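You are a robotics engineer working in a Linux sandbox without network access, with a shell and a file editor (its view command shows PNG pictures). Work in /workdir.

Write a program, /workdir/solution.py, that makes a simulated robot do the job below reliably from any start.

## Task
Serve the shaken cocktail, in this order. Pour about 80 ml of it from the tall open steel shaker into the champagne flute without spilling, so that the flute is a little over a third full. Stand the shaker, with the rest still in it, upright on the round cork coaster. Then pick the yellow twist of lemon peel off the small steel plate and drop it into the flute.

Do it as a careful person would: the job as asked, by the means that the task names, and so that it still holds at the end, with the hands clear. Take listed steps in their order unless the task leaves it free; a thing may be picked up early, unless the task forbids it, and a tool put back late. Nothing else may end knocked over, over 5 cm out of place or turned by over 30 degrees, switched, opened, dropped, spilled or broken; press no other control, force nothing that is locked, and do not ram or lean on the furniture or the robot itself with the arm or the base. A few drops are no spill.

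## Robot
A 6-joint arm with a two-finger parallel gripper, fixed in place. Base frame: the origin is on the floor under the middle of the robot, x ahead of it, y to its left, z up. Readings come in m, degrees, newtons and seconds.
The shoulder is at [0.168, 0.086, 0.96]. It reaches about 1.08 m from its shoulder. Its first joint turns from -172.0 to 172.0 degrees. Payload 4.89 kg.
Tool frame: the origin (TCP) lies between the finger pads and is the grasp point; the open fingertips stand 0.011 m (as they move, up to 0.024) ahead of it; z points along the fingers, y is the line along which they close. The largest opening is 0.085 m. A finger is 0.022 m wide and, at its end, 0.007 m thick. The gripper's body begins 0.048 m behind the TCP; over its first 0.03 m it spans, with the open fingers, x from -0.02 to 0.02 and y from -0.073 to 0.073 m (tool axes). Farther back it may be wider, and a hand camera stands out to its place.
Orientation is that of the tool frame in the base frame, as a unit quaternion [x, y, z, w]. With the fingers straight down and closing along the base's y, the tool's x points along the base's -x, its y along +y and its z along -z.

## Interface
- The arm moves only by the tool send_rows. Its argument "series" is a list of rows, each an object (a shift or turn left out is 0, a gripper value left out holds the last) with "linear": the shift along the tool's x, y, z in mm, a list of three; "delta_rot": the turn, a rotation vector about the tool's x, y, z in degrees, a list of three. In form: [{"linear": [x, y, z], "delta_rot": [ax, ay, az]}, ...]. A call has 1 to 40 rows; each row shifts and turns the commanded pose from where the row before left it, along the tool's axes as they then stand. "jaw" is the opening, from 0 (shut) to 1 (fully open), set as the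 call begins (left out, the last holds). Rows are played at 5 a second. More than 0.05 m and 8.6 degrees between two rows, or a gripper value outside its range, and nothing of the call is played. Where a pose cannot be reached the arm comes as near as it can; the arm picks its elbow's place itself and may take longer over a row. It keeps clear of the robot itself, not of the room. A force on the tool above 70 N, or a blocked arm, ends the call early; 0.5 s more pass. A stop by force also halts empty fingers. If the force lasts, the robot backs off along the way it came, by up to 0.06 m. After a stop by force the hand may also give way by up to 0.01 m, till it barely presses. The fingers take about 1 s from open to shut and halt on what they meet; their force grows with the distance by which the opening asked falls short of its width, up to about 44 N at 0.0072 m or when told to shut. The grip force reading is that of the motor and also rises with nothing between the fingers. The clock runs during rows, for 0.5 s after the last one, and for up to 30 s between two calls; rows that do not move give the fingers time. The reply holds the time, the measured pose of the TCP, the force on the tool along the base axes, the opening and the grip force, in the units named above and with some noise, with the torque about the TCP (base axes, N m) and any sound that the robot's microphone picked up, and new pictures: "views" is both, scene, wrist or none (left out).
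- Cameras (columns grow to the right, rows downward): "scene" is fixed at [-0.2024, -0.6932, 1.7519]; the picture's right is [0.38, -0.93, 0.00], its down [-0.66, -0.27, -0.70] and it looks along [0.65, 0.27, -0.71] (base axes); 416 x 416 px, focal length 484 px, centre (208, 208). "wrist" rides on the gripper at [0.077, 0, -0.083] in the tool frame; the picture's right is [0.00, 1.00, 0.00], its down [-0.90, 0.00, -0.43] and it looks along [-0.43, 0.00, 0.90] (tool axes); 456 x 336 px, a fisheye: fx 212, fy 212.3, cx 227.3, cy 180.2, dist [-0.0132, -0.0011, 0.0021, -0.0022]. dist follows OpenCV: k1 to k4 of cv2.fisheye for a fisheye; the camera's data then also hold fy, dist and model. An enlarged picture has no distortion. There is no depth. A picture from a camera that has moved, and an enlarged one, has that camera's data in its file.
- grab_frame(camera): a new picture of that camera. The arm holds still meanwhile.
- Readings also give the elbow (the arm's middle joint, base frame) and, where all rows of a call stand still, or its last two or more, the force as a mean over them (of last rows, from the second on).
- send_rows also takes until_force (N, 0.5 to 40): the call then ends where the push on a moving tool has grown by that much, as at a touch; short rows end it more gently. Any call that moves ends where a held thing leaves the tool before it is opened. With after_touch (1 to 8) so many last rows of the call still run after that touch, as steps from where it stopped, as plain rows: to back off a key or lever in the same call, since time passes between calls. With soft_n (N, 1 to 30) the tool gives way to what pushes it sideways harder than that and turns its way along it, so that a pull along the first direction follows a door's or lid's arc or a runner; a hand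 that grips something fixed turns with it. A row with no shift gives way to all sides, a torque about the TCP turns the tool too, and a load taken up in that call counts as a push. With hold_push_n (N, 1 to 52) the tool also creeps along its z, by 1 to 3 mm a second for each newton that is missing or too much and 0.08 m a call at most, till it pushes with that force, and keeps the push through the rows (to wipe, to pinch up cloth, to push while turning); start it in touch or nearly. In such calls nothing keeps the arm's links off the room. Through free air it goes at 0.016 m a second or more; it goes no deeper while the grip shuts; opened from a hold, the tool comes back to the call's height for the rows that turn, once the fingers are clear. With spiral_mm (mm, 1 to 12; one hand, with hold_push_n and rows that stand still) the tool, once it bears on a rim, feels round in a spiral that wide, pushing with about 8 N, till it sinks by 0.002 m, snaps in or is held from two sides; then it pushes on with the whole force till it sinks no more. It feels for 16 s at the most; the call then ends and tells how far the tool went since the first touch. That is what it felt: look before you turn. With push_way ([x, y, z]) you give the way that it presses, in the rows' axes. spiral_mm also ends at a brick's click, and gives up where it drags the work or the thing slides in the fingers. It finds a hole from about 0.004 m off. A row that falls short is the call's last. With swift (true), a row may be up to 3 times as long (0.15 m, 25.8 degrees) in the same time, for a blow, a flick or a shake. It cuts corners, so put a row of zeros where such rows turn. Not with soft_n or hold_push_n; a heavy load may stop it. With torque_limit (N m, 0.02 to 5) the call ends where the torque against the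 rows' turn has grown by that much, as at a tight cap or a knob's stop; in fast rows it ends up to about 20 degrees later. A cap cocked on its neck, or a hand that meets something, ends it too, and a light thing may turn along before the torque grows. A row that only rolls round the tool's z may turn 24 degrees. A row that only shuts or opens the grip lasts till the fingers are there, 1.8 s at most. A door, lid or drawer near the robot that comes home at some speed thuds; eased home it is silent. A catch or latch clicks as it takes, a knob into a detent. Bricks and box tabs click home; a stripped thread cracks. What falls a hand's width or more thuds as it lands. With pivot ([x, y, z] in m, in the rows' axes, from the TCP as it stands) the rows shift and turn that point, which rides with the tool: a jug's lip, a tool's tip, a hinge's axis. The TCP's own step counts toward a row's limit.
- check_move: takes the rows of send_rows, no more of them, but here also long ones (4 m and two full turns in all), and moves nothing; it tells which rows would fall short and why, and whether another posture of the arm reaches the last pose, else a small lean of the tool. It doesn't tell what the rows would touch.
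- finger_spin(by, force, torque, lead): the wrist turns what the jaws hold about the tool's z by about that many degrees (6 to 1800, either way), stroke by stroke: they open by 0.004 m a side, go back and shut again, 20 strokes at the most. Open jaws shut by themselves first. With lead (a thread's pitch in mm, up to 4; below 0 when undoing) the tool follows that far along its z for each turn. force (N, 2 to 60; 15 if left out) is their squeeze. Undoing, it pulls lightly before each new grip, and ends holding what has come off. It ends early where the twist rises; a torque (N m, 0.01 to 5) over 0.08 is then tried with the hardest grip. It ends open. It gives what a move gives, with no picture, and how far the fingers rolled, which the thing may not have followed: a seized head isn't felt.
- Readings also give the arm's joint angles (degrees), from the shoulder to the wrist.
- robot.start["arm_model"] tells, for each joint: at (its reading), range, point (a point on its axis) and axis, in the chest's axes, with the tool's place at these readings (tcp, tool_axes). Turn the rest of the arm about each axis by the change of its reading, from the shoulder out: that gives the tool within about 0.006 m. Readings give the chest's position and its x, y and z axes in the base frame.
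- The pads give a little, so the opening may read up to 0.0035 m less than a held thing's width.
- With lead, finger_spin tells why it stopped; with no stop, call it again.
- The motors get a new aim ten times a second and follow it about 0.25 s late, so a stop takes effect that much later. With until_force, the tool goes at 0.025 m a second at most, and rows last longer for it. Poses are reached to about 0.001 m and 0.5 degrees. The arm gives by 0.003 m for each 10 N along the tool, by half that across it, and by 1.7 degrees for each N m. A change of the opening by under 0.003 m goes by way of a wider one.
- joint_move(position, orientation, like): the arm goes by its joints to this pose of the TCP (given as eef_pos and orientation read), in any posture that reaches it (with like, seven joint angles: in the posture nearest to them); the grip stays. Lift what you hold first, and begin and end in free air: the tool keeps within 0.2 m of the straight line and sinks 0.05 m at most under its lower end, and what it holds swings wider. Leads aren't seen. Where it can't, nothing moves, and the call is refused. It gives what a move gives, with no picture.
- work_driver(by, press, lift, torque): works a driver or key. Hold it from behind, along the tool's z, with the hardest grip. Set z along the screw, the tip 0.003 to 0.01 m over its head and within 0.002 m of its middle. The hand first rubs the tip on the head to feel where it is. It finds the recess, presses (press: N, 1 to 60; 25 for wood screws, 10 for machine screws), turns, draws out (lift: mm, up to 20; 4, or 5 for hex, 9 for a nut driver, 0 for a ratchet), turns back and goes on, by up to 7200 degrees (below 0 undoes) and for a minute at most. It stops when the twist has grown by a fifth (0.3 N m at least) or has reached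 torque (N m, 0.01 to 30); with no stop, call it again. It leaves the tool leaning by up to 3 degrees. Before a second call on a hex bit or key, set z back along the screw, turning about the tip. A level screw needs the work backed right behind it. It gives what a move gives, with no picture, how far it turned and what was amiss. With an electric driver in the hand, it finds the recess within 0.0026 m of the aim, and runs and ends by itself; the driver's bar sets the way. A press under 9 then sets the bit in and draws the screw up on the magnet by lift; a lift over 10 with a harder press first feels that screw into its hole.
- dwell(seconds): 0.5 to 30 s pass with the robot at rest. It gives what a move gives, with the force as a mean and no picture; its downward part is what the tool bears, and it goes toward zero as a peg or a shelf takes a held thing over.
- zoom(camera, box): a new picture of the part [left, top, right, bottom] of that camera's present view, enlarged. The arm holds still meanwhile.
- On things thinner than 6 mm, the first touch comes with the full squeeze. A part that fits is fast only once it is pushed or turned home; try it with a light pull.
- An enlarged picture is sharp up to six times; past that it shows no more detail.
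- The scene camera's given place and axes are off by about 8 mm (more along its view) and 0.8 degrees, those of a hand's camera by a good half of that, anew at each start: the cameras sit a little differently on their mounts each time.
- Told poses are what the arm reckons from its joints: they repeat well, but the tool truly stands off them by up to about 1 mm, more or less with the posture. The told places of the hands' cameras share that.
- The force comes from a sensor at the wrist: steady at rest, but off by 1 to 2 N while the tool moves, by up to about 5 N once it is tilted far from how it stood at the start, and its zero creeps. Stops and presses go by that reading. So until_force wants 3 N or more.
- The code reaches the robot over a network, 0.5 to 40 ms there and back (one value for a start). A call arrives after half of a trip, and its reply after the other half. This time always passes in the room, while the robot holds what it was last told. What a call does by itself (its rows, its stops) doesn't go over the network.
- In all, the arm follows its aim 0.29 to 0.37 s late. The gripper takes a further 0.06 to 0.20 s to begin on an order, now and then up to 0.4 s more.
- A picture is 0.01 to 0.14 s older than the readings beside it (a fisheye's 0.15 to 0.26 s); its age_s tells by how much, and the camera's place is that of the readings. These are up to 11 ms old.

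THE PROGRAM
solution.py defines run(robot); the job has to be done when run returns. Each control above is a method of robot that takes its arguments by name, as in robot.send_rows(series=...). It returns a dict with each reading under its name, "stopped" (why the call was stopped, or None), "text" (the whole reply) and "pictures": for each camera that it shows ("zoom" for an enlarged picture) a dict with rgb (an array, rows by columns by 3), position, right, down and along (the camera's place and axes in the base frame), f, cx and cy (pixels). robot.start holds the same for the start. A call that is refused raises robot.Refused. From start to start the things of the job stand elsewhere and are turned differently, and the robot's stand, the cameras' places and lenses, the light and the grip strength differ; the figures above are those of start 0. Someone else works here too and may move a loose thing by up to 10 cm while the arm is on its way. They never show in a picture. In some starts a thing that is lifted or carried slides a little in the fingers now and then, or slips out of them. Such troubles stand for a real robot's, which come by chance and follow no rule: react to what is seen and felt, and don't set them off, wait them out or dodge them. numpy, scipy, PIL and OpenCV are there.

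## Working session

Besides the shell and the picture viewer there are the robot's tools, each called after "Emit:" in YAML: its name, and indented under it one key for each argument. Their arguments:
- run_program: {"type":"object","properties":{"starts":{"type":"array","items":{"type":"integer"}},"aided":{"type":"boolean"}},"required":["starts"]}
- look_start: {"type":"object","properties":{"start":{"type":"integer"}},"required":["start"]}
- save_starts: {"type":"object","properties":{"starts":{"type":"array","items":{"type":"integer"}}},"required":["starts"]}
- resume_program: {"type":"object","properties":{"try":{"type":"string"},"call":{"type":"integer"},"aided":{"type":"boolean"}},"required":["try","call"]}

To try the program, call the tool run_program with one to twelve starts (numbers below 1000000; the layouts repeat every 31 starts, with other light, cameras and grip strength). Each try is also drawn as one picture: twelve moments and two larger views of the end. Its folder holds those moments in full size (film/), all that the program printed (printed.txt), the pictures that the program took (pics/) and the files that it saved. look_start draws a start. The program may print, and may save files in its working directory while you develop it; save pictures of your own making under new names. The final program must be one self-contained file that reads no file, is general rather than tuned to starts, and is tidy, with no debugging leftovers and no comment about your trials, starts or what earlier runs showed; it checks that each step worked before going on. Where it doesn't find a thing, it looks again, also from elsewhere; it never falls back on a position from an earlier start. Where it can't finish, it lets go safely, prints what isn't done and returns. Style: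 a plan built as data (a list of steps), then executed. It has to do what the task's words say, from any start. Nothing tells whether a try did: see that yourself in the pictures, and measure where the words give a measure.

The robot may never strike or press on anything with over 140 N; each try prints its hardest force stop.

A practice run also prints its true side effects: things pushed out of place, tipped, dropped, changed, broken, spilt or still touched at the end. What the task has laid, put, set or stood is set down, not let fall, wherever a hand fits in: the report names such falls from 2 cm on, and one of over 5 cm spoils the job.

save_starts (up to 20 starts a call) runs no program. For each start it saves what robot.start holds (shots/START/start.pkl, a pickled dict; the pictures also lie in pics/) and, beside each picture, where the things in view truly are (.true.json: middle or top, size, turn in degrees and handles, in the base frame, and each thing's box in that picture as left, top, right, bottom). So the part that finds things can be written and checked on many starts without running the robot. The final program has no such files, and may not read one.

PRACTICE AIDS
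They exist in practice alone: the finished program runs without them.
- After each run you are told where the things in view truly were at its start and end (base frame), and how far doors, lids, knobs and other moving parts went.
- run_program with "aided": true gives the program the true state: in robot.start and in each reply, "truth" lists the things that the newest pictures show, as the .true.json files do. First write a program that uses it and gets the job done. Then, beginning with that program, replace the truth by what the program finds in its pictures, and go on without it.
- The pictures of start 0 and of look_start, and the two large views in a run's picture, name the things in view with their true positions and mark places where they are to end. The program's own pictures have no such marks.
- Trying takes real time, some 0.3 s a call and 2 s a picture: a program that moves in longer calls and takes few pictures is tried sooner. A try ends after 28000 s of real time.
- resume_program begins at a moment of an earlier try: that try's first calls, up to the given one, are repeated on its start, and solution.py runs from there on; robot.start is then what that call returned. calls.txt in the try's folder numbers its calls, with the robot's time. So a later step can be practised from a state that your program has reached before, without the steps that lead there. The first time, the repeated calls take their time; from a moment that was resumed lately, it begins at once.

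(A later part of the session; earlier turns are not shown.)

```bash
cd /workdir; cat src/40_view.py src/50_shapes.py src/55_chart.py
```

```text
# ---------------------------------------------------------------- pictures

def line_map(rgb):
    """For each pixel, how clearly a sharp line runs through it, as a vector at twice the angle of its normal.

    A third channel is one wherever the picture tells anything.
    """
    tone = np.sqrt(rgb.astype(np.float32) + 4)
    tone = cv2.GaussianBlur(tone, (0, 0), 0.7) - cv2.GaussianBlur(tone, (0, 0), 3.0)
    across, down = cv2.Sobel(tone, cv2.CV_32F, 1, 0), cv2.Sobel(tone, cv2.CV_32F, 0, 1)
    moments = np.dstack([dot(across, across) - dot(down, down), 2 * dot(across, down), dot(across, across) + dot(down, down)])
    moments = cv2.GaussianBlur(moments, (0, 0), 0.8)
    energy = moments[..., 2]
    usual = 0.5 * energy + cv2.GaussianBlur(energy, (0, 0), 3.0) + 3 * np.median(energy) + 1e-6
    lines = np.dstack([moments[..., 0] / usual, moments[..., 1] / usual, np.ones_like(usual)])
    return np.pad(lines[2:-2, 2:-2], ((2, 2), (2, 2), (0, 0)))


@dataclass
class View:
    """A picture with its camera: place, axes (right, down, along as columns) and lens."""
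    rgb: np.ndarray
    lines: np.ndarray
    position: np.ndarray
    axes: np.ndarray
    focal: np.ndarray
    centre: np.ndarray
    fisheye: np.ndarray = None
    tool: np.ndarray = None                       # the pose of the hand, if that carries the camera
    error: np.ndarray = 0.0                       # of the mount, as far as it is allowed for

    @classmethod
    def of(cls, picture):
        axes = Rotation.from_matrix(np.column_stack([picture[k] for k in ("right", "down", "along")])).as_matrix()
        return cls(picture["rgb"], line_map(picture["rgb"]), np.array(picture["position"], float), axes,
                   np.array([picture["f"], picture.get("fy", picture["f"])]), np.array([picture["cx"], picture["cy"]]) - 0.5,
                   picture["dist"] if picture.get("model") == "fisheye" else None)

    @property
    def size(self):
        return np.array(self.rgb.shape[1::-1])

    def project(self, points):
        """Pixel (column, row) of points; those behind the camera land far outside the picture."""
        local = (points - self.position) @ self.axes
        flat = local[..., :2] / np.maximum(local[..., 2:], 1e-4)
        if self.fisheye is not None:
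            slope = np.linalg.norm(flat, axis=-1, keepdims=True) + 1e-9
            angle = np.arctan(slope)
            flat = flat / slope * angle * np.polyval([*self.fisheye[::-1], 1.0], angle ** 2)
        return flat * self.focal + self.centre

    def inside(self, pixels, margin=2):
        return ((pixels > margin) & (pixels < self.size - 1 - margin)).all(-1)

    def on_plane(self, pixels, height):
        """Where the rays through pixels of an undistorted picture meet a level plane."""
        flat = (pixels - self.centre) / self.focal
        rays = np.concatenate([flat, np.ones_like(flat[..., :1])], -1) @ self.axes.T
        return self.position + rays * (height - self.position[2]) / np.minimum(rays[..., 2:], -1e-3)

    def from_hand(self):
        """The same view in the frame of the tool that carries the camera."""
        axes = axes_of(self.tool)
        return replace(self, position=(self.position - self.tool[:3]) @ axes, axes=axes.T @ self.axes, tool=None)

    def corrected(self, error):
        """The view with an error of the mount allowed for: a shift and a turn in the frame that carries the camera."""
        frame = np.eye(3) if self.tool is None else axes_of(self.tool)
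        shift, turn = (error - self.error).reshape(2, 3) @ frame.T
        return replace(self, position=self.position + shift, axes=Rotation.from_rotvec(turn).as_matrix() @ self.axes, error=error)


def sample(image, pixels):
    """Bilinear values of an image at an array of pixels."""
    flat = pixels.reshape(-1, 2).astype(np.float32)
    padded = np.pad(flat, ((0, -len(flat) % 512), (0, 0))).reshape(-1, 512, 2)
    values = cv2.remap(image, padded, None, cv2.INTER_LINEAR)
    return values.reshape((-1,) + image.shape[2:])[:len(flat)].reshape(pixels.shape[:-1] + image.shape[2:])


AHEAD = np.array([[228.0, 130.0]])                      # where in the hand camera's picture to look
ASIDE = np.array([[85.0, 85.0], [370.0, 85.0]])         # the same with the shaker in the way


class Camera:
    """The scene camera or the hand camera, with what is known about the error of its mount."""

    def __init__(self, hand, name):
        self.hand, self.name = hand, name
        self.rides = name == "wrist"
        self.mount = View.of(hand.robot.start["pictures"][name])
        self.error = np.zeros(6)
        if self.rides:
            self.mount = replace(self.mount, tool=hand.aim).from_hand()

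    def at(self, pose):
        """The camera as it would stand at a pose of the hand."""
        view, axes = self.mount, axes_of(pose)
        if self.rides:
            view = replace(view, position=pose[:3] + axes @ view.position, axes=axes @ view.axes, tool=pose)
        return view.corrected(self.error)

    def take(self, control, **arguments):
        if self.rides and not self.hand.at_rest:
            self.hand.wait()
        view = View.of(next(iter(control(camera=self.name, **arguments)["pictures"].values())))
        return replace(self.at(self.hand.measured()), rgb=view.rgb, lines=view.lines, focal=view.focal,
                       centre=view.centre, fisheye=view.fisheye)

    def frame(self):
        return self.take(self.hand.robot.grab_frame)

    def enlarge(self, pixel, half):
        """An enlarged square part of the picture, round a pixel."""
        half = np.clip(half, self.mount.size.max() / 12, self.mount.size.min() / 2)
        column, row = np.clip(pixel, half, self.mount.size - half)
        box = [float(edge) for edge in (column - half, row - half, column + half, row + half)]
        return self.take(self.hand.robot.zoom, box=box)

    def panorama(self, pixel, half):
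        """The same in four quarters, for twice the detail."""
        middle = np.clip(pixel, half, self.mount.size - half)
        return [self.enlarge(middle + half / 2 * np.array(way), half / 2) for way in itertools.product((-1, 1), repeat=2)]

    def box_round(self, point, radius):
        """Middle and half width of the part of the picture that shows a ball."""
        whole = self.at(self.hand.aim)
        return whole.project(point), whole.focal[0] * np.arctan2(radius, np.linalg.norm(point - whole.position))

    def close_up(self, point, radius):
        return self.enlarge(*self.box_round(point, radius))

    def poses_facing(self, point, heading, pitch, distance, pixels):
        """Poses from which a point shows at one of these pixels, those nearest to the wish first."""
        grid = np.meshgrid(np.arange(-180, 180, 10), [-16, -8, 0, 8, 16], [0.85, 1.0, 1.15, 1.3, 1.5], range(len(pixels)))
        turn, tip, scale, which = (values.ravel() for values in grid)
        flat = (pixels - self.mount.centre) / self.mount.focal
        angle = np.linalg.norm(flat, axis=1, keepdims=True)
        sights = np.hstack([flat / angle * np.sin(angle), np.cos(angle)]) @ self.mount.axes.T
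        poses = pose_placing(self.mount.position + distance * scale[:, None] * sights[which], point, heading + turn, pitch + tip)
        return poses[np.argsort((turn / 40) ** 2 + (tip / 10) ** 2 + (np.log(scale) / 0.2) ** 2)]
# ---------------------------------------------------------------- round things in pictures

@dataclass(frozen=True)
class Shape:
    """An upright round thing by the lines that it shows, each given by (radius, height) in millimetres."""
    name: str
    radius: float
    height: float
    rims: tuple                                   # whole rings
    wall: tuple = ()                              # its outline; of the first point's ring the near side shows
    clear: float = 0.3                            # the match from which on it counts as seen

    @property
    def middle(self):
        return self.height / 2 * UP

    @property
    def cylinders(self):
        """Radius and top of a few cylinders that together hold the thing."""
        corners = [(r / 1000 + 0.001, h / 1000) for r, h in self.rims + self.wall]
        return [(r, h + 0.005) for r, h in corners if not any(a > r - 0.001 and b > h for a, b in corners)]

    def outline(self, foot, eye, count):
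        """Points and tangents of the lines that the thing shows to an eye, and which of them are seen."""
        toward = eye - foot
        span = np.hypot(toward[..., 0], toward[..., 1])[..., None]
        facing = np.arctan2(toward[..., 1], toward[..., 0])[..., None]
        parts = []
        for r, h in np.array(self.rims) / 1000:
            angle = 0 * facing + np.linspace(0, 2 * np.pi, count, endpoint=False)
            parts.append((r, h, angle, np.ones(angle.shape, bool), None))
        if self.wall:
            wall = np.array(self.wall) / 1000
            length = np.concatenate([[0], np.cumsum(np.linalg.norm(np.diff(wall, axis=0), axis=1))])
            marks = np.linspace(0, length[-1], count // 2 + 1)
            r, h = (np.interp(marks, length, column) for column in wall.T)
            r, h, slope = (r[1:] + r[:-1]) / 2, (h[1:] + h[:-1]) / 2, np.diff(r) / np.diff(h)
            cosine = (r + slope * (toward[..., 2:] - h)) / (span + 1e-6)
            for side in (-1, 1):
                parts.append((r, h, facing + side * np.arccos(np.clip(cosine, -1, 1)), np.abs(cosine) < 1, slope))
            angle = facing + np.linspace(-1.1, 1.1, count // 3)
            parts.append((*wall[0], angle, np.broadcast_to(cosine[..., :1] < 0.8, angle.shape), None))
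        points, tangents = [], []
        for r, h, angle, _, slope in parts:
            cos, sin, zero = np.cos(angle), np.sin(angle), np.zeros_like(angle)
            points.append(foot[..., None, :] + np.stack([r * cos, r * sin, zero + h], -1))
            tangents.append(np.stack([-sin, cos, zero], -1) if slope is None else
                            unit(np.cross(np.stack([cos, sin, zero - slope], -1), points[-1] - eye)))
        return np.concatenate(points, -2), np.concatenate(tangents, -2), np.concatenate([p[3] for p in parts], -1)


SHAKER = Shape("shaker", 0.047, 0.176, ((46.6, 175), (42, 170)), ((33.5, 3), (32, 25), (38.7, 140)), 0.32)
FLUTE = Shape("flute", 0.027, 0.143, ((20.8, 142.5),), ((23.5, 14), (26, 28), (26.5, 50), (24, 90), (21, 142)), 0.24)
COASTER = Shape("coaster", 0.05, 0.006, ((50.2, 3),), clear=0.5)
PLATE = Shape("plate", 0.062, 0.012, ((61, 10.5), (45.5, 2)), clear=0.42)
BOTTLE = Shape("bottle", 0.046, 0.232, ((17.5, 227),), ((45.5, 12), (45.5, 156), (34, 178)), 0.3)
JIGGER = Shape("jigger", 0.026, 0.076, ((26.2, 76),), ((24, 0), (9, 33), (26, 76)), 0.35)


def line_samples(view, points, tangents):
    """Pixels of points on lines, and what the line map holds where such a line runs."""
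    pixels = view.project(points)
    way = unit(view.project(points + 0.001 * tangents) - pixels + 1e-9)
    return pixels, np.stack([way[..., 1] ** 2 - way[..., 0] ** 2, -2 * way[..., 0] * way[..., 1]], -1)


def line_match(look, points, tangents):
    """How well the views of a look show each set of lines, up to about 1."""
    found = shown = 0
    for view in look:
        pixels, expected = line_samples(view, points, tangents)
        lines = sample(view.lines, pixels)
        found, shown = found + dot(lines[..., :2], expected).mean(-1), shown + lines[..., 2].mean(-1)
    return found / np.maximum(shown, 0.7)


def ring_match(view, centres, radii, count):
    """How well a view shows level rings round each of the centres."""
    angles = np.linspace(0, 360, count, endpoint=False)
    return line_match([view], centres[:, None] + np.reshape(radii, (-1, 1, 1)) * level_way(angles), level_way(angles + 90))


def square(reach, step):
    """Evenly spaced offsets from -reach to reach."""
    return np.linspace(-reach, reach, 2 * int(np.ceil(reach / step)) + 1)


def grid(centre, marks):
    return centre + np.stack(np.meshgrid(marks, marks, [0.0], indexing="ij"), -1)[:, :, 0]


def around(points, reaches, steps):
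    """The points of a box grid round each of the points."""
    offsets = np.array(list(itertools.product(*map(square, reaches, steps))))
    return (np.atleast_2d(points)[:, None] + offsets).reshape(-1, len(steps))


def match_map(look, shape, centre, marks, count=24):
    """How well the views of a look show the shape, up to about 1, for a square of foot points round a centre.

    The outline is worked out on a coarse grid and interpolated in between.
    """
    knots = square(marks[-1], 0.02)
    blend = np.maximum(1 - np.abs(marks[:, None] - knots) / (knots[1] - knots[0]), 0).astype(np.float32)
    found, shown = np.zeros((2, len(marks), len(marks)), np.float32)
    for view in look:
        points, tangents, seen = shape.outline(grid(centre, knots), view.position, count)
        pixels, expected = line_samples(view, points, tangents)
        in_view = ndimage.binary_dilation(view.inside(pixels, -30).any(-1))
        if not in_view.any():
            continue
        rows, columns = (slice(used[0], used[-1] + 1) for used in (np.flatnonzero(blend @ in_view.any(axis)) for axis in (1, 0)))
        weight = (seen / np.maximum(seen.sum(-1, keepdims=True), 1))[..., None]
        fields = np.concatenate([pixels, expected * weight, weight], -1).transpose(2, 3, 0, 1)
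        for field in np.ascontiguousarray(fields, np.float32):
            column, row, first, second, share = blend[rows] @ field @ blend[columns].T
            lines = cv2.remap(view.lines, column, row, cv2.INTER_LINEAR)
            found[rows, columns] += lines[..., 0] * first + lines[..., 1] * second
            shown[rows, columns] += lines[..., 2] * share
    return found / np.maximum(shown, 0.7)


def best_place(looks, shape, centre, reach, step=0.002, slack=0.0, votes=2, others=None, count=24):
    """The foot point near a centre that suits the looks best, and its mean match in the best `votes` of them.

    The looks may disagree by `slack`; places taken by other things are left out.
    """
    marks = square(reach, step)
    feet = grid(centre, marks)
    width = 2 * int(round(slack / step)) + 1
    maps = [ndimage.maximum_filter(match_map(look, shape, centre, marks, count), width) for look in looks]
    score = np.sort(maps, 0)[-votes:].mean(0)
    for other, foot in (others or {}).items():
        score[np.linalg.norm((feet - foot)[..., :2], axis=-1) < 0.75 * (shape.radius + other.radius)] = -1
    top = score > score.max() - 1e-6
    return feet[top].mean(0), float(score.max())


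def fit(look, shape, foot, reach):
    """The exact foot point of a thing that stands about here, and its match."""
    foot, _ = best_place([look], shape, foot, reach, 0.001)
    return best_place([look], shape, foot, 0.0015, 0.00015, count=60)


def find_fingertip(looks, side):
    """The end of an open finger's light upper face in the tool's frame: where it is, where it seems to be, and its match."""
    inner, outer, tip = side * 0.0441, side * 0.0492, np.array([0.011, side * 0.0466, 0.0084])
    lines = [([tip[0], y, z], [0, 0, 1]) for y in (inner, outer) for z in np.linspace(-0.015, 0.006, 12)]
    lines += [([tip[0], y, tip[2]], [0, 1, 0]) for y in np.linspace(inner, outer, 10)]
    points, tangents = np.array(lines).transpose(1, 0, 2)
    shift = np.zeros(3)
    for reach, step in [(0.02, 0.0003), (0.0004, 0.00005)]:
        shifts = shift + grid(0.0, square(reach, step)).reshape(-1, 3)[:, [2, 0, 1]]
        score = np.mean([line_match([view.from_hand() for view in look], shifts[:, None] + points, tangents) for look in looks], 0)
        shift = shifts[score.argmax()]
    return tip, tip + shift, score.max()


# ---------------------------------------------------------------- where the things stand

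BAR_HEIGHT = 0.92                                 # nominal; measured along with the cameras
UNCERTAINTY = np.array([0.004] * 3 + [0.006] * 3 + [0.01] * 3 + [0.014] * 3 + [0.0006])    # of both mounts and the counter
LANDMARKS = (PLATE, COASTER, JIGGER, SHAKER, BOTTLE)


class Chart:
    """The places of the things, and the errors of the cameras as found from seeing them from several sides."""

    def __init__(self, eye, scene):
        self.eye, self.scene = eye, scene
        self.surface = BAR_HEIGHT
        self.places = {}                          # shape: foot point

    def trued(self, look):
        return [view.corrected((self.scene if view.tool is None else self.eye).error) for view in look]

    def middle(self, otherwise):
        """The middle of the things that stand together."""
        feet = np.array(list(self.places.values()) or [otherwise])
        away = np.linalg.norm(feet - np.median(feet, 0), axis=1)
        return feet[away <= max(0.4, away.min())].mean(0)

    def search(self, shape, looks, centre, reach, **options):
        """Enters a thing where the looks show it best, if they show it clearly."""
        others = {other: foot for other, foot in self.places.items() if other is not shape and {other, shape} != {SHAKER, COASTER}}
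        foot, match = best_place([self.trued(look) for look in looks], shape, np.append(centre[:2], self.surface),
                                 reach, others=others, **options)
        if match > shape.clear:
            self.places[shape] = foot
        return match > shape.clear

    def sightings(self, looks, reach):
        """Yields (shape, view, pixel, point): the fingertips and the middles of the things' rims as each look shows them."""
        hand_looks = [look for look in looks if look[0].tool is not None]
        view = hand_looks[0][0]
        for side in (-1, 1):
            tip, seen, match = find_fingertip(hand_looks, side)
            if match > 0.5:
                yield None, view, view.from_hand().project(seen), view.tool[:3] + axes_of(view.tool) @ tip
        for look, (shape, foot) in itertools.product(looks, self.places.items()):
            seen, match = fit(look, shape, foot, reach * (3 if look[0].tool is None else 1))
            rim = shape.rims[0][1] / 1000 * UP
            if match > shape.clear:
                yield shape, look[0], look[0].project(seen + rim), foot + rim

    def adjust(self, sightings):
        """Finds the errors of the cameras, the counter's height and the places with which the sightings agree."""
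        def shifts_of(values):
            rise = BAR_HEIGHT + values[12] - self.surface
            return {shape: np.append(shift, rise) for shape, shift in zip(self.places, values[13:].reshape(-1, 2))}

        def misfit(values):
            rows, shifts = [values[:13] / UNCERTAINTY, values[13:] / 0.05], shifts_of(values)
            for shape, view, pixel, point in sightings:
                view = view.corrected(values[6:12] if view.tool is None else values[:6])
                spread = {None: 0.0015, BOTTLE: 0.008}.get(shape, 0.003)          # radians
                rows.append((view.project(point + shifts.get(shape, 0)) - pixel) / view.focal / spread)
            return np.concatenate(rows)

        guess = np.concatenate([self.eye.error, self.scene.error, [self.surface - BAR_HEIGHT], np.zeros(2 * len(self.places))])
        values = optimize.least_squares(misfit, guess, loss="soft_l1", x_scale=0.001).x
        self.places = {shape: self.places[shape] + shift for shape, shift in shifts_of(values).items()}
        self.eye.error, self.scene.error, self.surface = values[:6], values[6:12], BAR_HEIGHT + values[12]

    def true_up(self, looks):
        for reach in (0.018, 0.005):
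            self.adjust(list(self.sightings([self.trued(look) for look in looks], reach)))
```

```bash
cd /workdir; cat src/57_drink.py src/60_grip.py; sed -n 1,200p src/70_job.py
```

```text
# ---------------------------------------------------------------- the drink and the twist in pictures

MOUTH_HEIGHT, MOUTH_EDGES = 0.1435, (0.0200, 0.0214)        # the flute's rim: inner and outer radius
FLUTE_INSIDE = np.array([[13, 14, 20, 28, 40, 50, 60, 90, 143], [0, 19, 23, 24.7, 25.3, 25.3, 25, 22.7, 20]]) / 1000
MENISCUS = 0.00075                                          # by which the drink looks wider than it is
TWIST_LENGTH, TWIST_WIDTH = 0.035, 0.024
PEEL_GRAIN = 0.0005                                         # of the grid on which the peel is sought


def find_mouth(view, foot, reach):
    """The flute's foot point as told by the two edges of its rim, or None; where it is expected, a faint rim will do."""
    centre = foot + MOUTH_HEIGHT * UP
    for aside, above, step, count in [(reach, 0.002, 0.0004, 45), (0.0006, 0.002, 0.0002, 90), (0.0002, 0.0004, 0.00005, 180)]:
        centres = around(centre, (aside, aside, above), (step, step, 4 * step))
        score = np.mean([ring_match(view, centres, radius, count) for radius in MOUTH_EDGES], 0)
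        centre = centres[score.argmax()]
    seen = centre - MOUTH_HEIGHT * UP
    return seen if score.max() > (0.18 if np.linalg.norm((seen - foot)[:2]) < 0.005 else 0.25) else None


def drink_in_flute(view, foot):
    """The millilitres in the flute, from the outline of the drink's pale yellow surface."""
    _, green, blue = np.moveaxis(np.log(cv2.GaussianBlur(view.rgb.astype(np.float32), (0, 0), 0.8) + 20), -1, 0)
    tone = 3 * green - 2 * blue
    levels = np.arange(FLUTE_INSIDE[0, 0], 0.1, 0.00025)
    radii = np.interp(levels, *FLUTE_INSIDE)
    centres, ways = foot + levels[:, None, None] * UP, level_way(np.arange(0.0, 360.0, 3.0))
    within, without = (view.project(centres + (radii[:, None, None] + MENISCUS + side * 0.0003) * ways) for side in (-1, 1))
    shown = view.inside(within) & view.inside(without)
    contrast = (shown * np.clip(sample(tone, within) - sample(tone, without), -0.3, 1.0)).sum(1) / np.maximum(shown.sum(1), 60)
    contrast = ndimage.gaussian_filter1d(contrast, 3)
    level = contrast.argmax()
    surface = view.project(centres[level] + 0.6 * radii[level] * ways)
    yellow = view.inside(surface) & (sample(green, surface) > 4.7) & (sample(green - blue, surface) > 0.12)
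    if contrast[level] < 0.3 and yellow.sum() <= 0.3 * view.inside(surface).sum():
        return 0.0
    return 250 * np.pi * (radii[:level] ** 2).sum()


def peel_points(view, centre, reach, paled=True):
    """Yields the points of each orange patch on the plane round a centre; if `paled`, also where strong light pales it."""
    points = grid(centre, square(reach, PEEL_GRAIN))
    red, green, blue = np.moveaxis(sample(view.rgb.astype(np.float32), view.project(points)), -1, 0)
    yellow = ndimage.maximum_filter(np.minimum(red - blue, 1.5 * (green - blue)), 7) > 25
    strength = (red - 0.4 * blue) * (yellow & (green > 0.55 * red) & ((green < 0.88 * red) | (paled & (red > 190))))
    peel = strength > np.maximum(0.6 * ndimage.maximum_filter(strength, int(0.04 / PEEL_GRAIN)), 70)
    patches, _ = ndimage.label(ndimage.maximum_filter(peel, int(0.003 / PEEL_GRAIN)))
    for number, box in enumerate(ndimage.find_objects(patches), 1):
        patch = peel[box] & (patches[box] == number)
        if patch.sum() * PEEL_GRAIN ** 2 > 40e-6 and np.percentile((red[box] - blue[box])[patch], 97) > 55:
            yield points[box][patch]


def behind_flute(view, point, foot):
    """Whether a point is seen through the flute, where the drink and its drops can pass for the peel."""
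    axis = foot + np.linspace(0.03, FLUTE.height, 12)[:, None] * UP
    return np.linalg.norm(np.cross(unit(point - view.position), axis - view.position), axis=1).min() < FLUTE.radius


def find_twist(view, centre, reach, flute):
    """The middle and the heading of the long axis of the nearest hollow oval of the twist's size and colour, or None."""
    for patch in sorted(peel_points(view, centre, reach), key=lambda patch: np.linalg.norm(patch.mean(0) - centre)):
        hull = cv2.moments(cv2.convexHull((1000 * patch[:, :2]).astype(np.float32)))
        area = max(hull["m00"], 1.0)
        spreads, ways = np.linalg.eigh(np.array([[hull["mu20"], hull["mu11"]], [hull["mu11"], hull["mu02"]]]) / area)
        width, length = 0.004 * np.sqrt(np.abs(spreads))
        middle = np.array([hull["m10"] / area / 1000, hull["m01"] / area / 1000, centre[2]])
        x, y, _ = (patch - middle).T
        hollow = len(patch) * (1000 * PEEL_GRAIN) ** 2 < 0.78 * area
        curled = len(np.unique(np.arctan2(y, x) // np.radians(15))) >= 19
        sized = abs(length - TWIST_LENGTH) < 0.008 and abs(width - TWIST_WIDTH) < 0.008
        if hollow and curled and sized and not behind_flute(view, middle, flute):
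            return middle, np.degrees(np.arctan2(ways[1, 1], ways[0, 1]))
    return None


# ---------------------------------------------------------------- the shaker in the hand

BEAD_RADIUS, BEAD_THICKNESS, BEAD_HEIGHT = 0.0458, 0.0024, 0.1748       # of the shaker's rolled rim
SHAKER_BORE, SHAKER_TAPER = 0.0302, 0.059                               # its inner radius at the foot, and how that grows
DRINK_LEVEL, LEVEL_PER_ML = 0.040, 0.0003                               # in the shaker
SIDEWAYS = np.array([0.0, 1.0, 0.0])


def axis_in_hand(upright):
    """The way that is up in the tool's frame when the hand has this pitch."""
    return level_way(upright)[..., [0, 2, 1]] * [1, 1, -1]


def bead_match(view, grips, count):
    """How well a view in the tool's frame shows both edges of the shaker's rim, for rows (rim's middle, upright)."""
    angle = np.linspace(0, 2 * np.pi, count, endpoint=False)[:, None]
    ahead = axis_in_hand(grips[:, 3:] - 90)
    ring = grips[:, None, :3] + BEAD_RADIUS * (np.cos(angle) * ahead + np.sin(angle) * SIDEWAYS)
    tangents = np.cos(angle) * SIDEWAYS - np.sin(angle) * ahead
    across = BEAD_THICKNESS / 2 * unit(np.cross(tangents, ring - view.position))
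    return np.mean([line_match([view], ring + side * across, tangents) for side in (-1, 1)], 0)


@dataclass
class Grip:
    """How the shaker sits in the hand: its rim's middle in the tool's frame, and the pitch that holds it upright."""
    rim: np.ndarray
    upright: float

    def lip(self, spin):
        """The point of the rim that lies so far to the right of straight ahead."""
        angle = np.radians(spin)[..., None]
        return self.rim + BEAD_RADIUS * (np.cos(angle) * axis_in_hand(self.upright - 90) + np.sin(angle) * SIDEWAYS)

    def at_height(self, height):
        return self.rim + (height - BEAD_HEIGHT) * axis_in_hand(self.upright)

    @property
    def height(self):
        """How far up the shaker the fingers are."""
        return BEAD_HEIGHT - self.rim @ axis_in_hand(self.upright)

    @property
    def loose(self):
        """Whether the shaker has sunk or swung far round in the fingers, or slid out toward their tips."""
        return self.height > 0.128 or self.upright > 46 or self.rim @ axis_in_hand(self.upright - 90) > 0.018

    @property
    def load(self):
        return np.array([[*self.at_height(h), r] for h, r in [(0.02, 0.04), (0.065, 0.04), (0.11, 0.043), (0.16, 0.05)]])

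    def drink_centre(self, view, poured):
        """The middle of the drink's surface in the tool's frame, if the shaker is about upright and that shows."""
        if abs(view.tool[4] - self.upright) > 22:
            return None
        expected = [self.upright, DRINK_LEVEL - LEVEL_PER_ML * poured, 0]
        upright, height, aside = around(expected, (15, 0.003, 0.002), (0.25, 0.0015, 0.001)).T
        centres = self.rim + (height - BEAD_HEIGHT)[:, None] * axis_in_hand(upright) + aside[:, None] * SIDEWAYS
        score = ring_match(view, view.tool[:3] + centres @ axes_of(view.tool).T, SHAKER_BORE + SHAKER_TAPER * height, 36)
        return centres[score.argmax()] if score.max() > 0.25 else None

    def seen_in(self, view, poured):
        """The grip that a picture of the hand camera shows, or None; the shaker may have sunk far since this one."""
        for sunk, tipped in [(0.0, 0), (0.03, 6), (0.055, 6)]:
            grip, match = Grip(self.at_height(BEAD_HEIGHT - sunk), self.upright - tipped).refined(view, poured)
            if match > 0.33:
                return grip
        return None

    def refined(self, view, poured):
        """The grip near this one that suits a picture best, and its match.

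        Seen from straight above the rim tells little of the lean, so the drink deep inside is used too.
        """
        def merit(grips, scores):
            if drink is None:
                return scores - 0.003 * np.abs(grips[:, 3] - self.upright)
            lean = np.degrees(np.arctan2(drink[2] - grips[:, 2], grips[:, 0] - drink[0]))
            return scores - ((grips[:, 3] - lean) / 10) ** 2

        local = view.from_hand()
        grips = around([self.rim[0], 0, self.rim[2], self.upright + 3], (0.018, 0, 0.018, 15), (0.0008, 1, 0.0008, 2.5))
        scores = bead_match(local, grips, 36)
        drink = Grip(grips[scores.argmax(), :3], grips[scores.argmax(), 3]).drink_centre(view, poured)
        for kept, reaches, steps, count in [(12, (0.0006, 0.0006, 0.0006, 1.5), (0.0003, 0.0006, 0.0003, 0.5), 72),
                                            (6, (0.0002, 0.0003, 0.0002, 0.5), (0.0001, 0.0003, 0.0001, 0.25), 120)]:
            grips = around(grips[np.argsort(-merit(grips, scores))[:kept]], reaches, steps)
            scores = bead_match(local, grips, count)
        best = merit(grips, scores).argmax()
        return Grip(grips[best, :3], grips[best, 3]), scores[best]


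# ---------------------------------------------------------------- getting about

HEADINGS = np.arange(-180.0, 180.0, 5.0)
STATIONS = ((-90, 45), (-20, 52), (80, 48), (-55, 58), (30, 58), (120, 55))     # heading off the arm's way out, pitch
OVER_EVERYTHING = 0.22


class Worker:
    """Knows where the things stand, looks for them, and finds free ways between them."""

    def __init__(self, robot):
        self.hand = Hand(robot)
        self.eye, self.scene = Camera(self.hand, "wrist"), Camera(self.hand, "scene")
        self.chart = Chart(self.eye, self.scene)
        self.base = np.array(robot.start["chest position"]) + robot.start["arm_model"]["point"][0]
        self.workplace = []                       # places round which the bar holds nothing unknown
        self.missing = set()                      # things that are not where they were
        self.grip = None                          # on the shaker

    @property
    def places(self):
        return self.chart.places

    @property
    def load(self):
        return NO_LOAD if self.grip is None else self.grip.load

    @property
    def pace(self):
        return {} if self.grip is None else {"speed": 0.12, "turn_rate": 25.0}

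    def bearing(self, point):
        return np.degrees(np.arctan2(point[1] - self.base[1], point[0] - self.base[0]))

    def room(self, without=None, lowest=0.0):
        cylinders = [(*foot[:2], radius, foot[2] + top) for shape, foot in self.places.items()
                     if shape is not without for radius, top in shape.cylinders]
        lowest = max([lowest] + [shape.height for shape in self.missing])
        return Room(self.base, self.chart.surface, cylinders, self.workplace, lowest)

    def go_and_face(self, point, heading, pitch, distance, lowest=0.0):
        """Goes to where the hand camera has a free view of a point."""
        room = self.room(lowest=lowest)
        poses = self.eye.poses_facing(point, heading, pitch, distance, AHEAD if self.grip is None else ASIDE)
        self.hand.travel(room, poses[room.clearance(poses[:, None], self.load) > 0.025][::3], self.load, **self.pace)

    def choices(self, path, ranges, target, drawback=None):
        """The options for which a path to the target is free, the roomiest and handiest first.

        An option is a heading and one value of each further range, whose early values are preferred.
        """
        options = np.array(list(itertools.product(*ranges)), float)
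        rank = np.indices([len(values) for values in ranges])[1:].sum(0).ravel()
        paths = path(*options.T)
        gaps = self.room(without=target, lowest=NO_FLOOR).clearance(between(paths, 5), self.load)
        turn = (stance_of(self.base, paths[:, 0]) - stance_of(self.base, self.hand.aim))[:, 3]
        cost = 10 * np.exp(-gaps / 0.015) + np.abs(turn) / 200 + 0.5 * rank + (drawback(paths) if drawback else 0)
        order = [i for i in np.argsort(cost) if gaps[i] > 0.005]
        if not order:
            raise Setback(f"no room for the hand at the {target.name}")
        return options[order]

    def begin(self, path, ranges, target, drawback=None):
        """Travels to the beginning of the path with the best of the options, and gives that option."""
        for option in self.choices(path, ranges, target, drawback)[:24:2]:
            corners = path(*option)
            way = self.hand.find_way(self.room(), corners[0], self.load, then=[between(corners, 4)])
            if way is not None:
                self.hand.move(way[1:], **self.pace)
                return option
        raise Setback(f"no free way to the {target.name}")

    def touch_down(self, depth):
        """Lowers the hand until it meets something, by `depth` at the most."""
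        steps = np.arange(0.001, depth, 0.001)
        if not self.hand.play(raised(np.tile(self.hand.aim, (len(steps), 1)), -steps), until_force=4):
            raise Setback("the hand met nothing on its way down")

    def survey(self):
        """Finds the things roughly with the scene camera, then exactly from several sides with the hand camera."""
        chart, overview = self.chart, self.scene.mount
        self.hand.set_opening(FULL_OPENING)
        looks = [self.scene.panorama(overview.size / 2, overview.size.min() / 2)]
        middle = overview.on_plane(overview.centre, BAR_HEIGHT)
        for shape in (PLATE, COASTER, SHAKER, BOTTLE):
            chart.search(shape, looks, middle, 0.6, step=0.003)
        middle = chart.middle(middle)
        chart.places = {}
        for count, (turn, pitch) in enumerate(STATIONS, 1):
            outward = self.bearing(middle)
            lowest = FLUTE.height if BOTTLE in self.places and SHAKER in self.places else OVER_EVERYTHING
            self.go_and_face(middle + 0.06 * UP + 0.02 * level_way(outward), outward + turn, pitch, 0.5, lowest)
            looks.append(self.eye.panorama(AHEAD[0], 120))
            if count >= 2:
                for shape in [shape for shape in LANDMARKS if shape not in self.places]:
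                    chart.search(shape, looks[1:], middle, 0.4, slack=0.008)
                middle = chart.middle(middle)
            if count >= 3:
                chart.true_up(looks)
                chart.search(FLUTE, looks, middle, 0.4, slack=0.002, votes=4)
                if len(self.places) > len(LANDMARKS):
                    break
        unseen = [shape.name for shape in (SHAKER, FLUTE, COASTER, PLATE) if shape not in self.places]
        if unseen:
            raise Setback("no sight of the " + " or the ".join(unseen))
        self.workplace = list(self.places.values())

    def seek(self, shape):
        """Looks for a thing round where it stood, from one side after another."""
        centre, looks = self.places[shape], []
        for turn in (0, -60, 60, -110, 110):
            with suppress(Setback):
                heading = self.hand.aim[3] if turn == 0 else self.bearing(centre) + turn
                self.go_and_face(centre + shape.middle, heading, 55 if self.grip is None else self.grip.upright + 30, 0.42)
            looks += [camera.panorama(*camera.box_round(centre + shape.middle, 0.2)) for camera in (self.eye, self.scene)]
            if self.chart.search(shape, looks, centre, 0.18, slack=0.002):
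                self.missing.discard(shape)
                self.workplace.append(self.places[shape])
                return
        raise Setback(f"no sight of the {shape.name}")

    def note_missing(self, shape):
        self.missing.add(shape)
        raise Setback(f"the {shape.name} is not where it was")

    def note_place(self, shape, foot):
        """Takes over a new measure of a thing's place; more than a small change spoils the move under way."""
        shift, self.places[shape] = np.linalg.norm(foot - self.places[shape]), foot
        if shift > 0.015:
            raise Setback(f"the {shape.name} has moved")

    def confirm(self, shape, share=1.0):
        """Takes a close look with the hand camera at a thing, of which this share at least should show."""
        view = self.eye.close_up(self.places[shape] + shape.middle, max(shape.height / 2, shape.radius) + 0.03)
        foot, match = fit([view], shape, self.places[shape], 0.025)
        if match < share * shape.clear:
            self.note_missing(shape)
        self.note_place(shape, foot)

    def watch(self, shape):
        """Sees with the scene camera whether a thing that the hand camera cannot see shows up somewhere else."""
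        view = self.scene.close_up(self.places[shape] + shape.middle, 0.17)
        others = {other: foot for other, foot in self.places.items() if other is not shape}
        foot, match = best_place([[view]], shape, self.places[shape], 0.12, others=others)
        if match > shape.clear and np.linalg.norm(foot - self.places[shape]) > 0.015:
            self.note_place(shape, foot)


# ---------------------------------------------------------------- the job

GRASP_HEIGHT = 0.11
GRASP_PITCHES = (28.0, 32.0, 36.0)                # a flat hand reaches deepest round the shaker
SHAKER_WIDTHS = (0.066, 0.084)                    # openings that hold it
CARRY_HEIGHT = 0.165                              # of the shaker's foot: over the flute's rim
RISES = (CARRY_HEIGHT, 0.11, 0.06)
BACK_OUT = 0.075
REGRIPS = 4

SERVING, ENOUGH = 80.0, 76.0                      # millilitres
ML_PER_DEGREE = 14.0                              # at the most, once it flows
HOVER_TILT, DRY_TILT, FIRST_TILT, LAST_TILT = 68.0, 72.0, 76.5, 90.0
SPINS = (0.0, 25.0, -25.0, 45.0, -45.0)           # of the hand round the shaker's axis, away from straight behind it
LIP_BEFORE_AXIS, LIP_OVER_MOUTH = 0.008, 0.012

TWIST_LIES_AT = 0.0055                            # over the bar
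TWIST_IN_FINGERS = np.array([0.0, 0.0, 0.0195])
TWIST_FLAT_IN_FINGERS = np.array([0.0, 0.0, 0.0075])
ROUND_TWIST = 0.037                               # the opening with which the fingers go down round it
TWIST_HELD, TWIST_ROLLED = 0.003, 0.017           # openings: the least with it, the most with it flat between the pads
TWIST_GRASPS = [((0, 180), (90,)), ((0, 180, 25, -25, 155, 205), (90, 80, 100, 70, 110))]      # turns, pitches
TWIST_SEEMS_TO_END = 0.0205                       # so far from its middle, as the hand camera sees it between the fingers
FINGER_CORNER = np.array([-0.011, 0.0, 0.024])    # the lowest point of a flat hand's fingers
DROP_PITCHES = (30.0, 38.0, 46.0)                 # a flat hand holds the twist edge down


class Bartender(Worker):
    def __init__(self, robot):
        super().__init__(robot)
        self.shaker_home = None                   # where it was picked up
        self.regrips = 0
        self.has_poured = False
        self.served = 0.0
        self.twist = None                         # its middle and heading where it lies
        self.twist_in_hand = None
        self.twist_hooked = False                 # round a finger, so that it would not drop
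        self.twist_lost_at = None

    # ------------------------------------------------------------ holding the shaker

    def grasp_path(self, heading, rise, pitch):
        beyond = np.multiply.outer((pitch - GRASP_PITCHES[0]) * 0.0009, UP)       # keeps the palm off the wall
        middle = self.places[SHAKER] + GRASP_HEIGHT * UP
        before, grasp = (pose_placing(beyond + back * UP, middle, heading, pitch) for back in (BACK_OUT, 0))
        return np.stack([raised(before, rise - 0.04), before, grasp, raised(grasp, rise)], -2)

    def pick_up_shaker(self):
        if self.grip is not None:
            return
        self.hand.set_opening(FULL_OPENING)
        option = self.begin(self.grasp_path, (HEADINGS, RISES, GRASP_PITCHES), SHAKER)
```

```bash
cd /workdir; sed -n 200,560p src/70_job.py
```

```text
        option = self.begin(self.grasp_path, (HEADINGS, RISES, GRASP_PITCHES), SHAKER)
        self.confirm(SHAKER)
        with self.hand.retreating_on_setback():
            self.hand.move(self.grasp_path(*option)[1], speed=0.12)
            self.confirm(SHAKER)
            *_, grasp, lifted = self.grasp_path(*option)
            self.hand.move(grasp, speed=0.06)
        self.shaker_home = self.places.pop(SHAKER)
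        self.grip = Grip((self.shaker_home + BEAD_HEIGHT * UP - grasp[:3]) @ axes_of(grasp), grasp[4])
        self.hand.set_opening(0, rows=8)
        self.check_grip()
        self.hand.move(lifted, speed=0.08)
        self.check_grip()
        self.insist_on_firm_grip()

    def holds_shaker(self):
        return self.grip is not None and SHAKER_WIDTHS[0] < self.hand.reading["opening"] < SHAKER_WIDTHS[1]

    def check_grip(self):
        """Sees how the shaker sits in the fingers, and tells whether it has slid."""
        view = self.eye.frame()
        grip = self.grip.seen_in(view, self.served) if self.holds_shaker() else None
        if grip is None:
            raise Setback("no sight of the shaker in the fingers")
        slid = np.linalg.norm(grip.rim - self.grip.rim) > 0.0025
        if slid or abs(view.tool[4] - grip.upright) < 20:
            self.grip = grip
        return slid

    @property
    def wants_regrip(self):
        return self.grip is not None and self.grip.loose and self.regrips < REGRIPS and self.served < ENOUGH

    def insist_on_firm_grip(self):
        if self.wants_regrip:
            raise Setback("the shaker has slid far in the fingers")

    def way_out(self, pose, rise):
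        """The way of the open fingers off the standing shaker, keeping well under its rim."""
        low = raised(pose, -max(self.grip.height - GRASP_HEIGHT, 0))
        back = shifted(low, -BACK_OUT * axes_of(pose)[..., 2])
        return [low, back, raised(back, rise - 0.04)]

    def set_down_path(self, place, heading, rise):
        down = pose_placing(self.grip.at_height(0), place, heading, self.grip.upright)
        return np.stack([raised(down, rise), raised(down, 0.03), raised(down, 0.012), *self.way_out(down, rise)], -2)

    def set_down(self, place, under=None):
        """Stands the shaker on a place, watching the thing under it till the last moment."""
        path = partial(self.set_down_path, place)
        option = self.begin(path, (HEADINGS, RISES), under or SHAKER)
        self.check_grip()
        with self.hand.retreating_on_setback():
            self.hand.move(path(*option)[:2], speed=0.08, turn_rate=15)
            if under:
                self.watch(under)
            self.check_grip()
            self.hand.move(path(*option)[1:3], speed=0.05, turn_rate=15)
            self.touch_down(0.026)
        self.leave_shaker(place[2], option[1])

    def leave_shaker(self, height, rise):
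        """Opens the fingers and draws them away from the shaker."""
        pose = self.hand.aim
        low, back, above = self.way_out(pose, rise)
        self.places[SHAKER] = np.append((pose[:3] + axes_of(pose) @ self.grip.at_height(0))[:2], height)
        self.grip = None
        self.hand.set_opening(FULL_OPENING, rows=8)
        self.hand.move(low, back, speed=0.05)
        self.hand.move(above, speed=0.12)

    def glance_at(self, shape, heading):
        """Looks at a thing past the shaker in the hand."""
        self.go_and_face(self.places[shape] + shape.middle, heading, self.grip.upright + 30, 0.36)
        self.check_grip()
        self.confirm(shape)

    # ------------------------------------------------------------ pouring

    def pour_pose(self, heading, spin, tilt, lowered):
        """The shaker's lip over the flute: close over its mouth, or so high that the whole shaker clears it."""
        high = CARRY_HEIGHT + SHAKER.height * np.cos(np.radians(tilt + 4.5))
        lip = self.places[FLUTE] - LIP_BEFORE_AXIS * level_way(heading) + (FLUTE.height + LIP_OVER_MOUTH if lowered else high) * UP
        turns = np.stack(np.broadcast_arrays(tilt, spin, self.grip.upright), -1)
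        aside, roll, pitch = Rotation.from_euler("YZY", turns, degrees=True).as_euler("ZXY", degrees=True).T
        return pose_placing(self.grip.lip(spin), lip, heading + aside, pitch, roll)

    def pour_path(self, heading, spin):
        stages = [(30, False), (50, False), (HOVER_TILT, False), (DRY_TILT, True), (LAST_TILT, True)]
        return np.stack([self.pour_pose(heading, spin, *stage) for stage in stages], -2)

    def look_into_flute(self, reach):
        """Finds the flute's mouth under the lip and measures what is in the flute."""
        foot = self.places[FLUTE]
        for _ in range(2):
            view = self.eye.close_up(foot + 0.11 * UP, 0.034)
            seen = find_mouth(view, foot, reach)
            if seen is not None:
                self.note_place(FLUTE, np.append(seen[:2], foot[2]))
                return drink_in_flute(view, seen)
            self.hand.wait(1.5)
        self.note_missing(FLUTE)

    def pour(self):
        self.glance_at(FLUTE, self.choices(self.pour_path, (HEADINGS, SPINS), FLUTE)[0, 0])
        option = self.begin(self.pour_path, (HEADINGS, SPINS), FLUTE)
        try:
            self.hand.move(self.pour_path(*option)[1:3], speed=0.1, turn_rate=14)
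            if self.check_grip():
                self.insist_on_firm_grip()
                self.hand.move(self.pour_path(*option)[2], speed=0.06, turn_rate=10)
            self.look_into_flute(0.012)
            self.dose(partial(self.pour_pose, *option, lowered=True))
        finally:
            self.hand.move(self.pour_path(*option)[2::-1], speed=0.1, turn_rate=14)

    def dose(self, pose_at):
        """Tilts on bit by bit, each time by no more than lets out what the flute still lacks."""
        self.hand.move(pose_at(DRY_TILT), speed=0.04, turn_rate=4)
        self.check_grip()
        if self.has_poured:
            self.served = max(self.served, self.look_into_flute(0.003))
        tilt = FIRST_TILT + max(self.served - SERVING / 2, 0) / ML_PER_DEGREE
        try:
            while self.served < ENOUGH:
                self.insist_on_firm_grip()
                if tilt > LAST_TILT:
                    raise Setback("too little comes out of the shaker")
                self.has_poured = True
                self.hand.move(pose_at(tilt), speed=0.03, turn_rate=2)
                self.hand.wait(2.0)
                upright = self.grip.upright
                self.check_grip()
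                self.served = max(self.served, self.look_into_flute(0.003))
                tilt += min((SERVING - self.served) / ML_PER_DEGREE, 3.0) - min(self.grip.upright - upright, 6)
        finally:
            self.hand.move(pose_at(HOVER_TILT), speed=0.05, turn_rate=10)
            self.hand.wait(2.0)

    def stand_shaker(self):
        def top():
            return self.places[COASTER] + COASTER.height * UP

        self.check_grip()
        if not self.grip.loose:
            self.glance_at(COASTER, self.choices(partial(self.set_down_path, top()), (HEADINGS, RISES), COASTER)[0, 0])
        self.set_down(top(), under=COASTER)
        self.go_and_face(top() + SHAKER.middle, self.hand.aim[3], 40, 0.32)
        try:
            self.confirm(COASTER, share=0.65)
        except Setback:
            self.places[SHAKER][2] = self.chart.surface
            raise
        self.confirm(SHAKER)
        if np.linalg.norm(self.places[SHAKER] - top()) > 0.012:
            raise Setback("the shaker stands off the middle of the coaster")

    # ------------------------------------------------------------ the twist

    def twist_near(self, centre, reach):
        """The twist as the hand camera shows it near a point on the bar or the plate, or None."""
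        view = self.eye.close_up(centre, reach + 0.02)
        return find_twist(view, np.append(centre[:2], self.chart.surface + TWIST_LIES_AT), reach + 0.02, self.places[FLUTE])

    def twist_round(self, centre, reach):
        """The same for a wide reach: what shows from afar is looked at again from close by."""
        twist = self.twist_near(centre, reach)
        if twist and reach > PLATE.radius:
            self.go_and_face(twist[0], self.hand.aim[3], 70, 0.28)
            return self.twist_near(twist[0], 0.03)
        return twist

    def seek_twist(self):
        """Looks for the twist on its plate, and then round where it was lost."""
        plate = self.places[PLATE]
        lost = plate if self.twist_lost_at is None else np.append(self.twist_lost_at[:2], plate[2])
        for centre, reach, turn in [(plate, 0.05, 0), (lost, 0.15, 0), (lost, 0.2, -70), (lost, 0.2, 70), (plate, 0.2, 0)]:
            self.go_and_face(centre, self.bearing(centre) + turn, 70, 0.22 + 1.2 * reach)
            if reach < PLATE.radius:
                self.confirm(PLATE)
            self.twist = self.twist_round(centre, reach)
            if self.twist:
                self.workplace.append(self.twist[0])
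                return
        raise Setback("no sight of the twist")

    def twist_path(self, turn, pitch):
        middle, heading = self.twist
        to_low_corner = np.multiply.outer(np.sign(pitch - 90), [0.005, 0, 0])
        touch = pose_placing(TWIST_IN_FINGERS + to_low_corner, middle, heading + turn, pitch)
        return np.stack([raised(touch, 0.07), raised(touch, 0.014)], -2)

    def go_over_twist(self):
        """Brings the fingers over the twist, straight down across its width if there is room for that."""
        for ranges in TWIST_GRASPS:
            with suppress(Setback):
                return self.begin(self.twist_path, ranges, PLATE)
        raise Setback("no room for the hand at the twist")

    def pick_up_twist(self):
        if self.twist_in_hand is not None:
            return
        self.hand.set_opening(ROUND_TWIST)
        self.seek_twist()
        turn, pitch = self.go_over_twist()
        (expected, heading), self.twist = self.twist, self.twist_near(self.twist[0], 0.03)
        if not self.twist or np.linalg.norm(self.twist[0] - expected) > 0.015:
            raise Setback("the twist is not where it was")
        self.twist = self.twist[0], heading + wrap(2 * (self.twist[1] - heading)) / 2
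        above, near = self.twist_path(turn, pitch)
        with self.hand.retreating_on_setback():
            self.hand.move(above, near, speed=0.08)
            self.touch_down(0.026)
            self.hand.move(raised(self.hand.aim, 0.0005))
            self.hand.set_opening(0, rows=8)
            self.twist_in_hand = TWIST_IN_FINGERS
            self.hand.move(above, speed=0.08)
        self.check_twist()

    def check_twist(self):
        """Feels whether the fingers still hold the twist across its width, and if not, sees how it sits between them."""
        self.hand.wait()
        opening = self.hand.reading["opening"]
        if opening < TWIST_HELD:
            raise Setback("the twist is not in the fingers")
        if opening > TWIST_ROLLED:
            return
        view = self.eye.close_up(self.hand.aim[:3] + axes_of(self.hand.aim) @ TWIST_IN_FINGERS, 0.035).from_hand()
        peel = [patch for patch in peel_points(view, TWIST_FLAT_IN_FINGERS, 0.03, paled=False)
                if np.abs(patch[:, 1]).min() < opening / 2]
        self.twist_hooked = any(np.abs(patch[:, 1]).max() > opening / 2 + 0.008 for patch in peel)
        if self.twist_hooked:
            raise Setback("the twist hangs round a finger")
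        end = max((patch[:, 0].max() for patch in peel), default=TWIST_SEEMS_TO_END)
        self.twist_in_hand = TWIST_FLAT_IN_FINGERS + [np.clip(end - TWIST_SEEMS_TO_END, -0.008, 0.008), 0, 0]

    def put_back_twist(self):
        self.twist = self.places[PLATE] + TWIST_LIES_AT * UP, self.bearing(self.places[PLATE])
        above, near = self.twist_path(*self.begin(self.twist_path, (HEADINGS, (90,)), PLATE))
        self.hand.move(raised(near, -0.008), speed=0.08)
        self.hand.set_opening(ROUND_TWIST)
        self.twist_in_hand, self.twist_hooked, self.twist_lost_at = None, False, self.hand.aim[:3]
        self.hand.move(above, speed=0.08)

    def drop_path(self, heading, pitch):
        over_rim = 0.006 + np.maximum(axis_in_hand(pitch) @ (self.twist_in_hand - FINGER_CORNER), 0.01)
        drop = raised(pose_placing(self.twist_in_hand, self.places[FLUTE], heading, pitch), FLUTE.height + over_rim)
        stages = [(0.04, 0.15), (0.02, 0.08), (0.015, 0.0), (0.0, 0.0)]
        return np.stack([shifted(drop, rise * UP - back * level_way(heading)) for rise, back in stages], -2)

    def bad_ground(self, paths):
        """How far paths begin from free counter, where a twist that falls can be picked up again."""
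        spots = paths[:, :2, None, :2]
        sides = ConvexHull(np.array(self.workplace)[:, :2], qhull_options="QJ").equations
        outside = np.maximum((dot(spots, sides[:, :2]) + sides[:, 2]).max(-1), 0)
        gap = np.min([np.linalg.norm(spots[:, :, 0] - foot[:2], axis=-1) - shape.radius
                      for shape, foot in self.places.items() if shape not in (FLUTE, PLATE)], 0)
        return (15 * outside + 3 * np.exp(-np.maximum(gap, 0) / 0.03)).mean(-1)

    def drop_twist(self):
        option = self.begin(self.drop_path, (HEADINGS, DROP_PITCHES), FLUTE, self.bad_ground)
        self.confirm(FLUTE)
        with self.hand.retreating_on_setback():
            self.hand.move(self.drop_path(*option)[1], speed=0.08)
            self.check_twist()
            self.confirm(FLUTE)
            self.hand.move(self.drop_path(*option)[2:], speed=0.06)
        path = self.drop_path(*option)
        self.hand.set_opening(0.05, rows=10)
        self.twist_in_hand, self.twist_lost_at = None, self.places[FLUTE]
        self.hand.move(path[2::-1], speed=0.08)
        self.confirm(FLUTE)
        if not self.twist_round(self.places[FLUTE], 0.12):
            self.go_and_face(self.places[FLUTE], option[0] + 40, 65, 0.45)
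            if not self.twist_round(self.places[FLUTE], 0.15):
                return
        raise Setback("the twist fell beside the flute")

    # ------------------------------------------------------------ working through the plan

    def take_stock(self):
        """Sees what is still in the hand, and finds what has gone missing."""
        self.hand.wait()
        if self.grip is not None and not self.holds_shaker():
            self.missing.add(SHAKER)
            self.leave_shaker(self.chart.surface, RISES[1])
        if self.twist_hooked:
            self.put_back_twist()
        if self.twist_in_hand is not None and self.hand.reading["opening"] < TWIST_HELD:
            self.twist_in_hand, self.twist_lost_at = None, self.hand.aim[:3]
        for shape in list(self.missing):
            self.seek(shape)
        if self.wants_regrip:
            self.regrips += 1
            self.set_down(self.shaker_home)

    def carry_out(self, step):
        """Tries a step until it has worked, and tells whether it did."""
        for _ in range(step.tries):
            try:
                self.take_stock()
                if step.needs:
                    step.needs(self)
                step.action(self)
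                return True
            except (Setback, self.hand.robot.Refused) as trouble:
                print(f"Could not {step.aim}: {trouble}")
        return False

    def stand_clear(self):
        if self.workplace and self.room().clearance([self.hand.aim], self.load) < 0.05:
            self.go_and_face(self.workplace[0], self.hand.aim[3], 65, 0.55, lowest=OVER_EVERYTHING)

    def let_go(self):
        """Puts back whatever is in the hand, and takes the hand clear."""
        with suppress(Setback, self.hand.robot.Refused):
            self.missing.clear()
            if self.grip is not None:
                self.set_down(self.shaker_home)
            elif self.twist_in_hand is not None:
                self.put_back_twist()
        with suppress(Setback, self.hand.robot.Refused):
            self.stand_clear()


@dataclass(frozen=True)
class Step:
    aim: str
    action: callable
    needs: callable = None                        # the picking up to do again if the hand is empty
    tries: int = 5


PLAN = [
    Step("find the things on the bar", Bartender.survey, tries=2),
    Step("pick up the shaker", Bartender.pick_up_shaker, tries=8),
    Step("pour 80 ml into the flute", Bartender.pour, needs=Bartender.pick_up_shaker, tries=9),
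    Step("stand the shaker on the coaster", Bartender.stand_shaker, needs=Bartender.pick_up_shaker),
    Step("pick up the twist", Bartender.pick_up_twist),
    Step("drop the twist into the flute", Bartender.drop_twist, needs=Bartender.pick_up_twist),
    Step("take the hand clear", Bartender.stand_clear, tries=2),
]


def run(robot):
    bartender = Bartender(robot)
    for number, step in enumerate(PLAN):
        if not bartender.carry_out(step):
            bartender.let_go()
            print("Not done: " + "; ".join(left.aim for left in PLAN[number:]))
            return
    print(f"Served {bartender.served:.0f} ml with the twist; the shaker stands on the coaster.")
```

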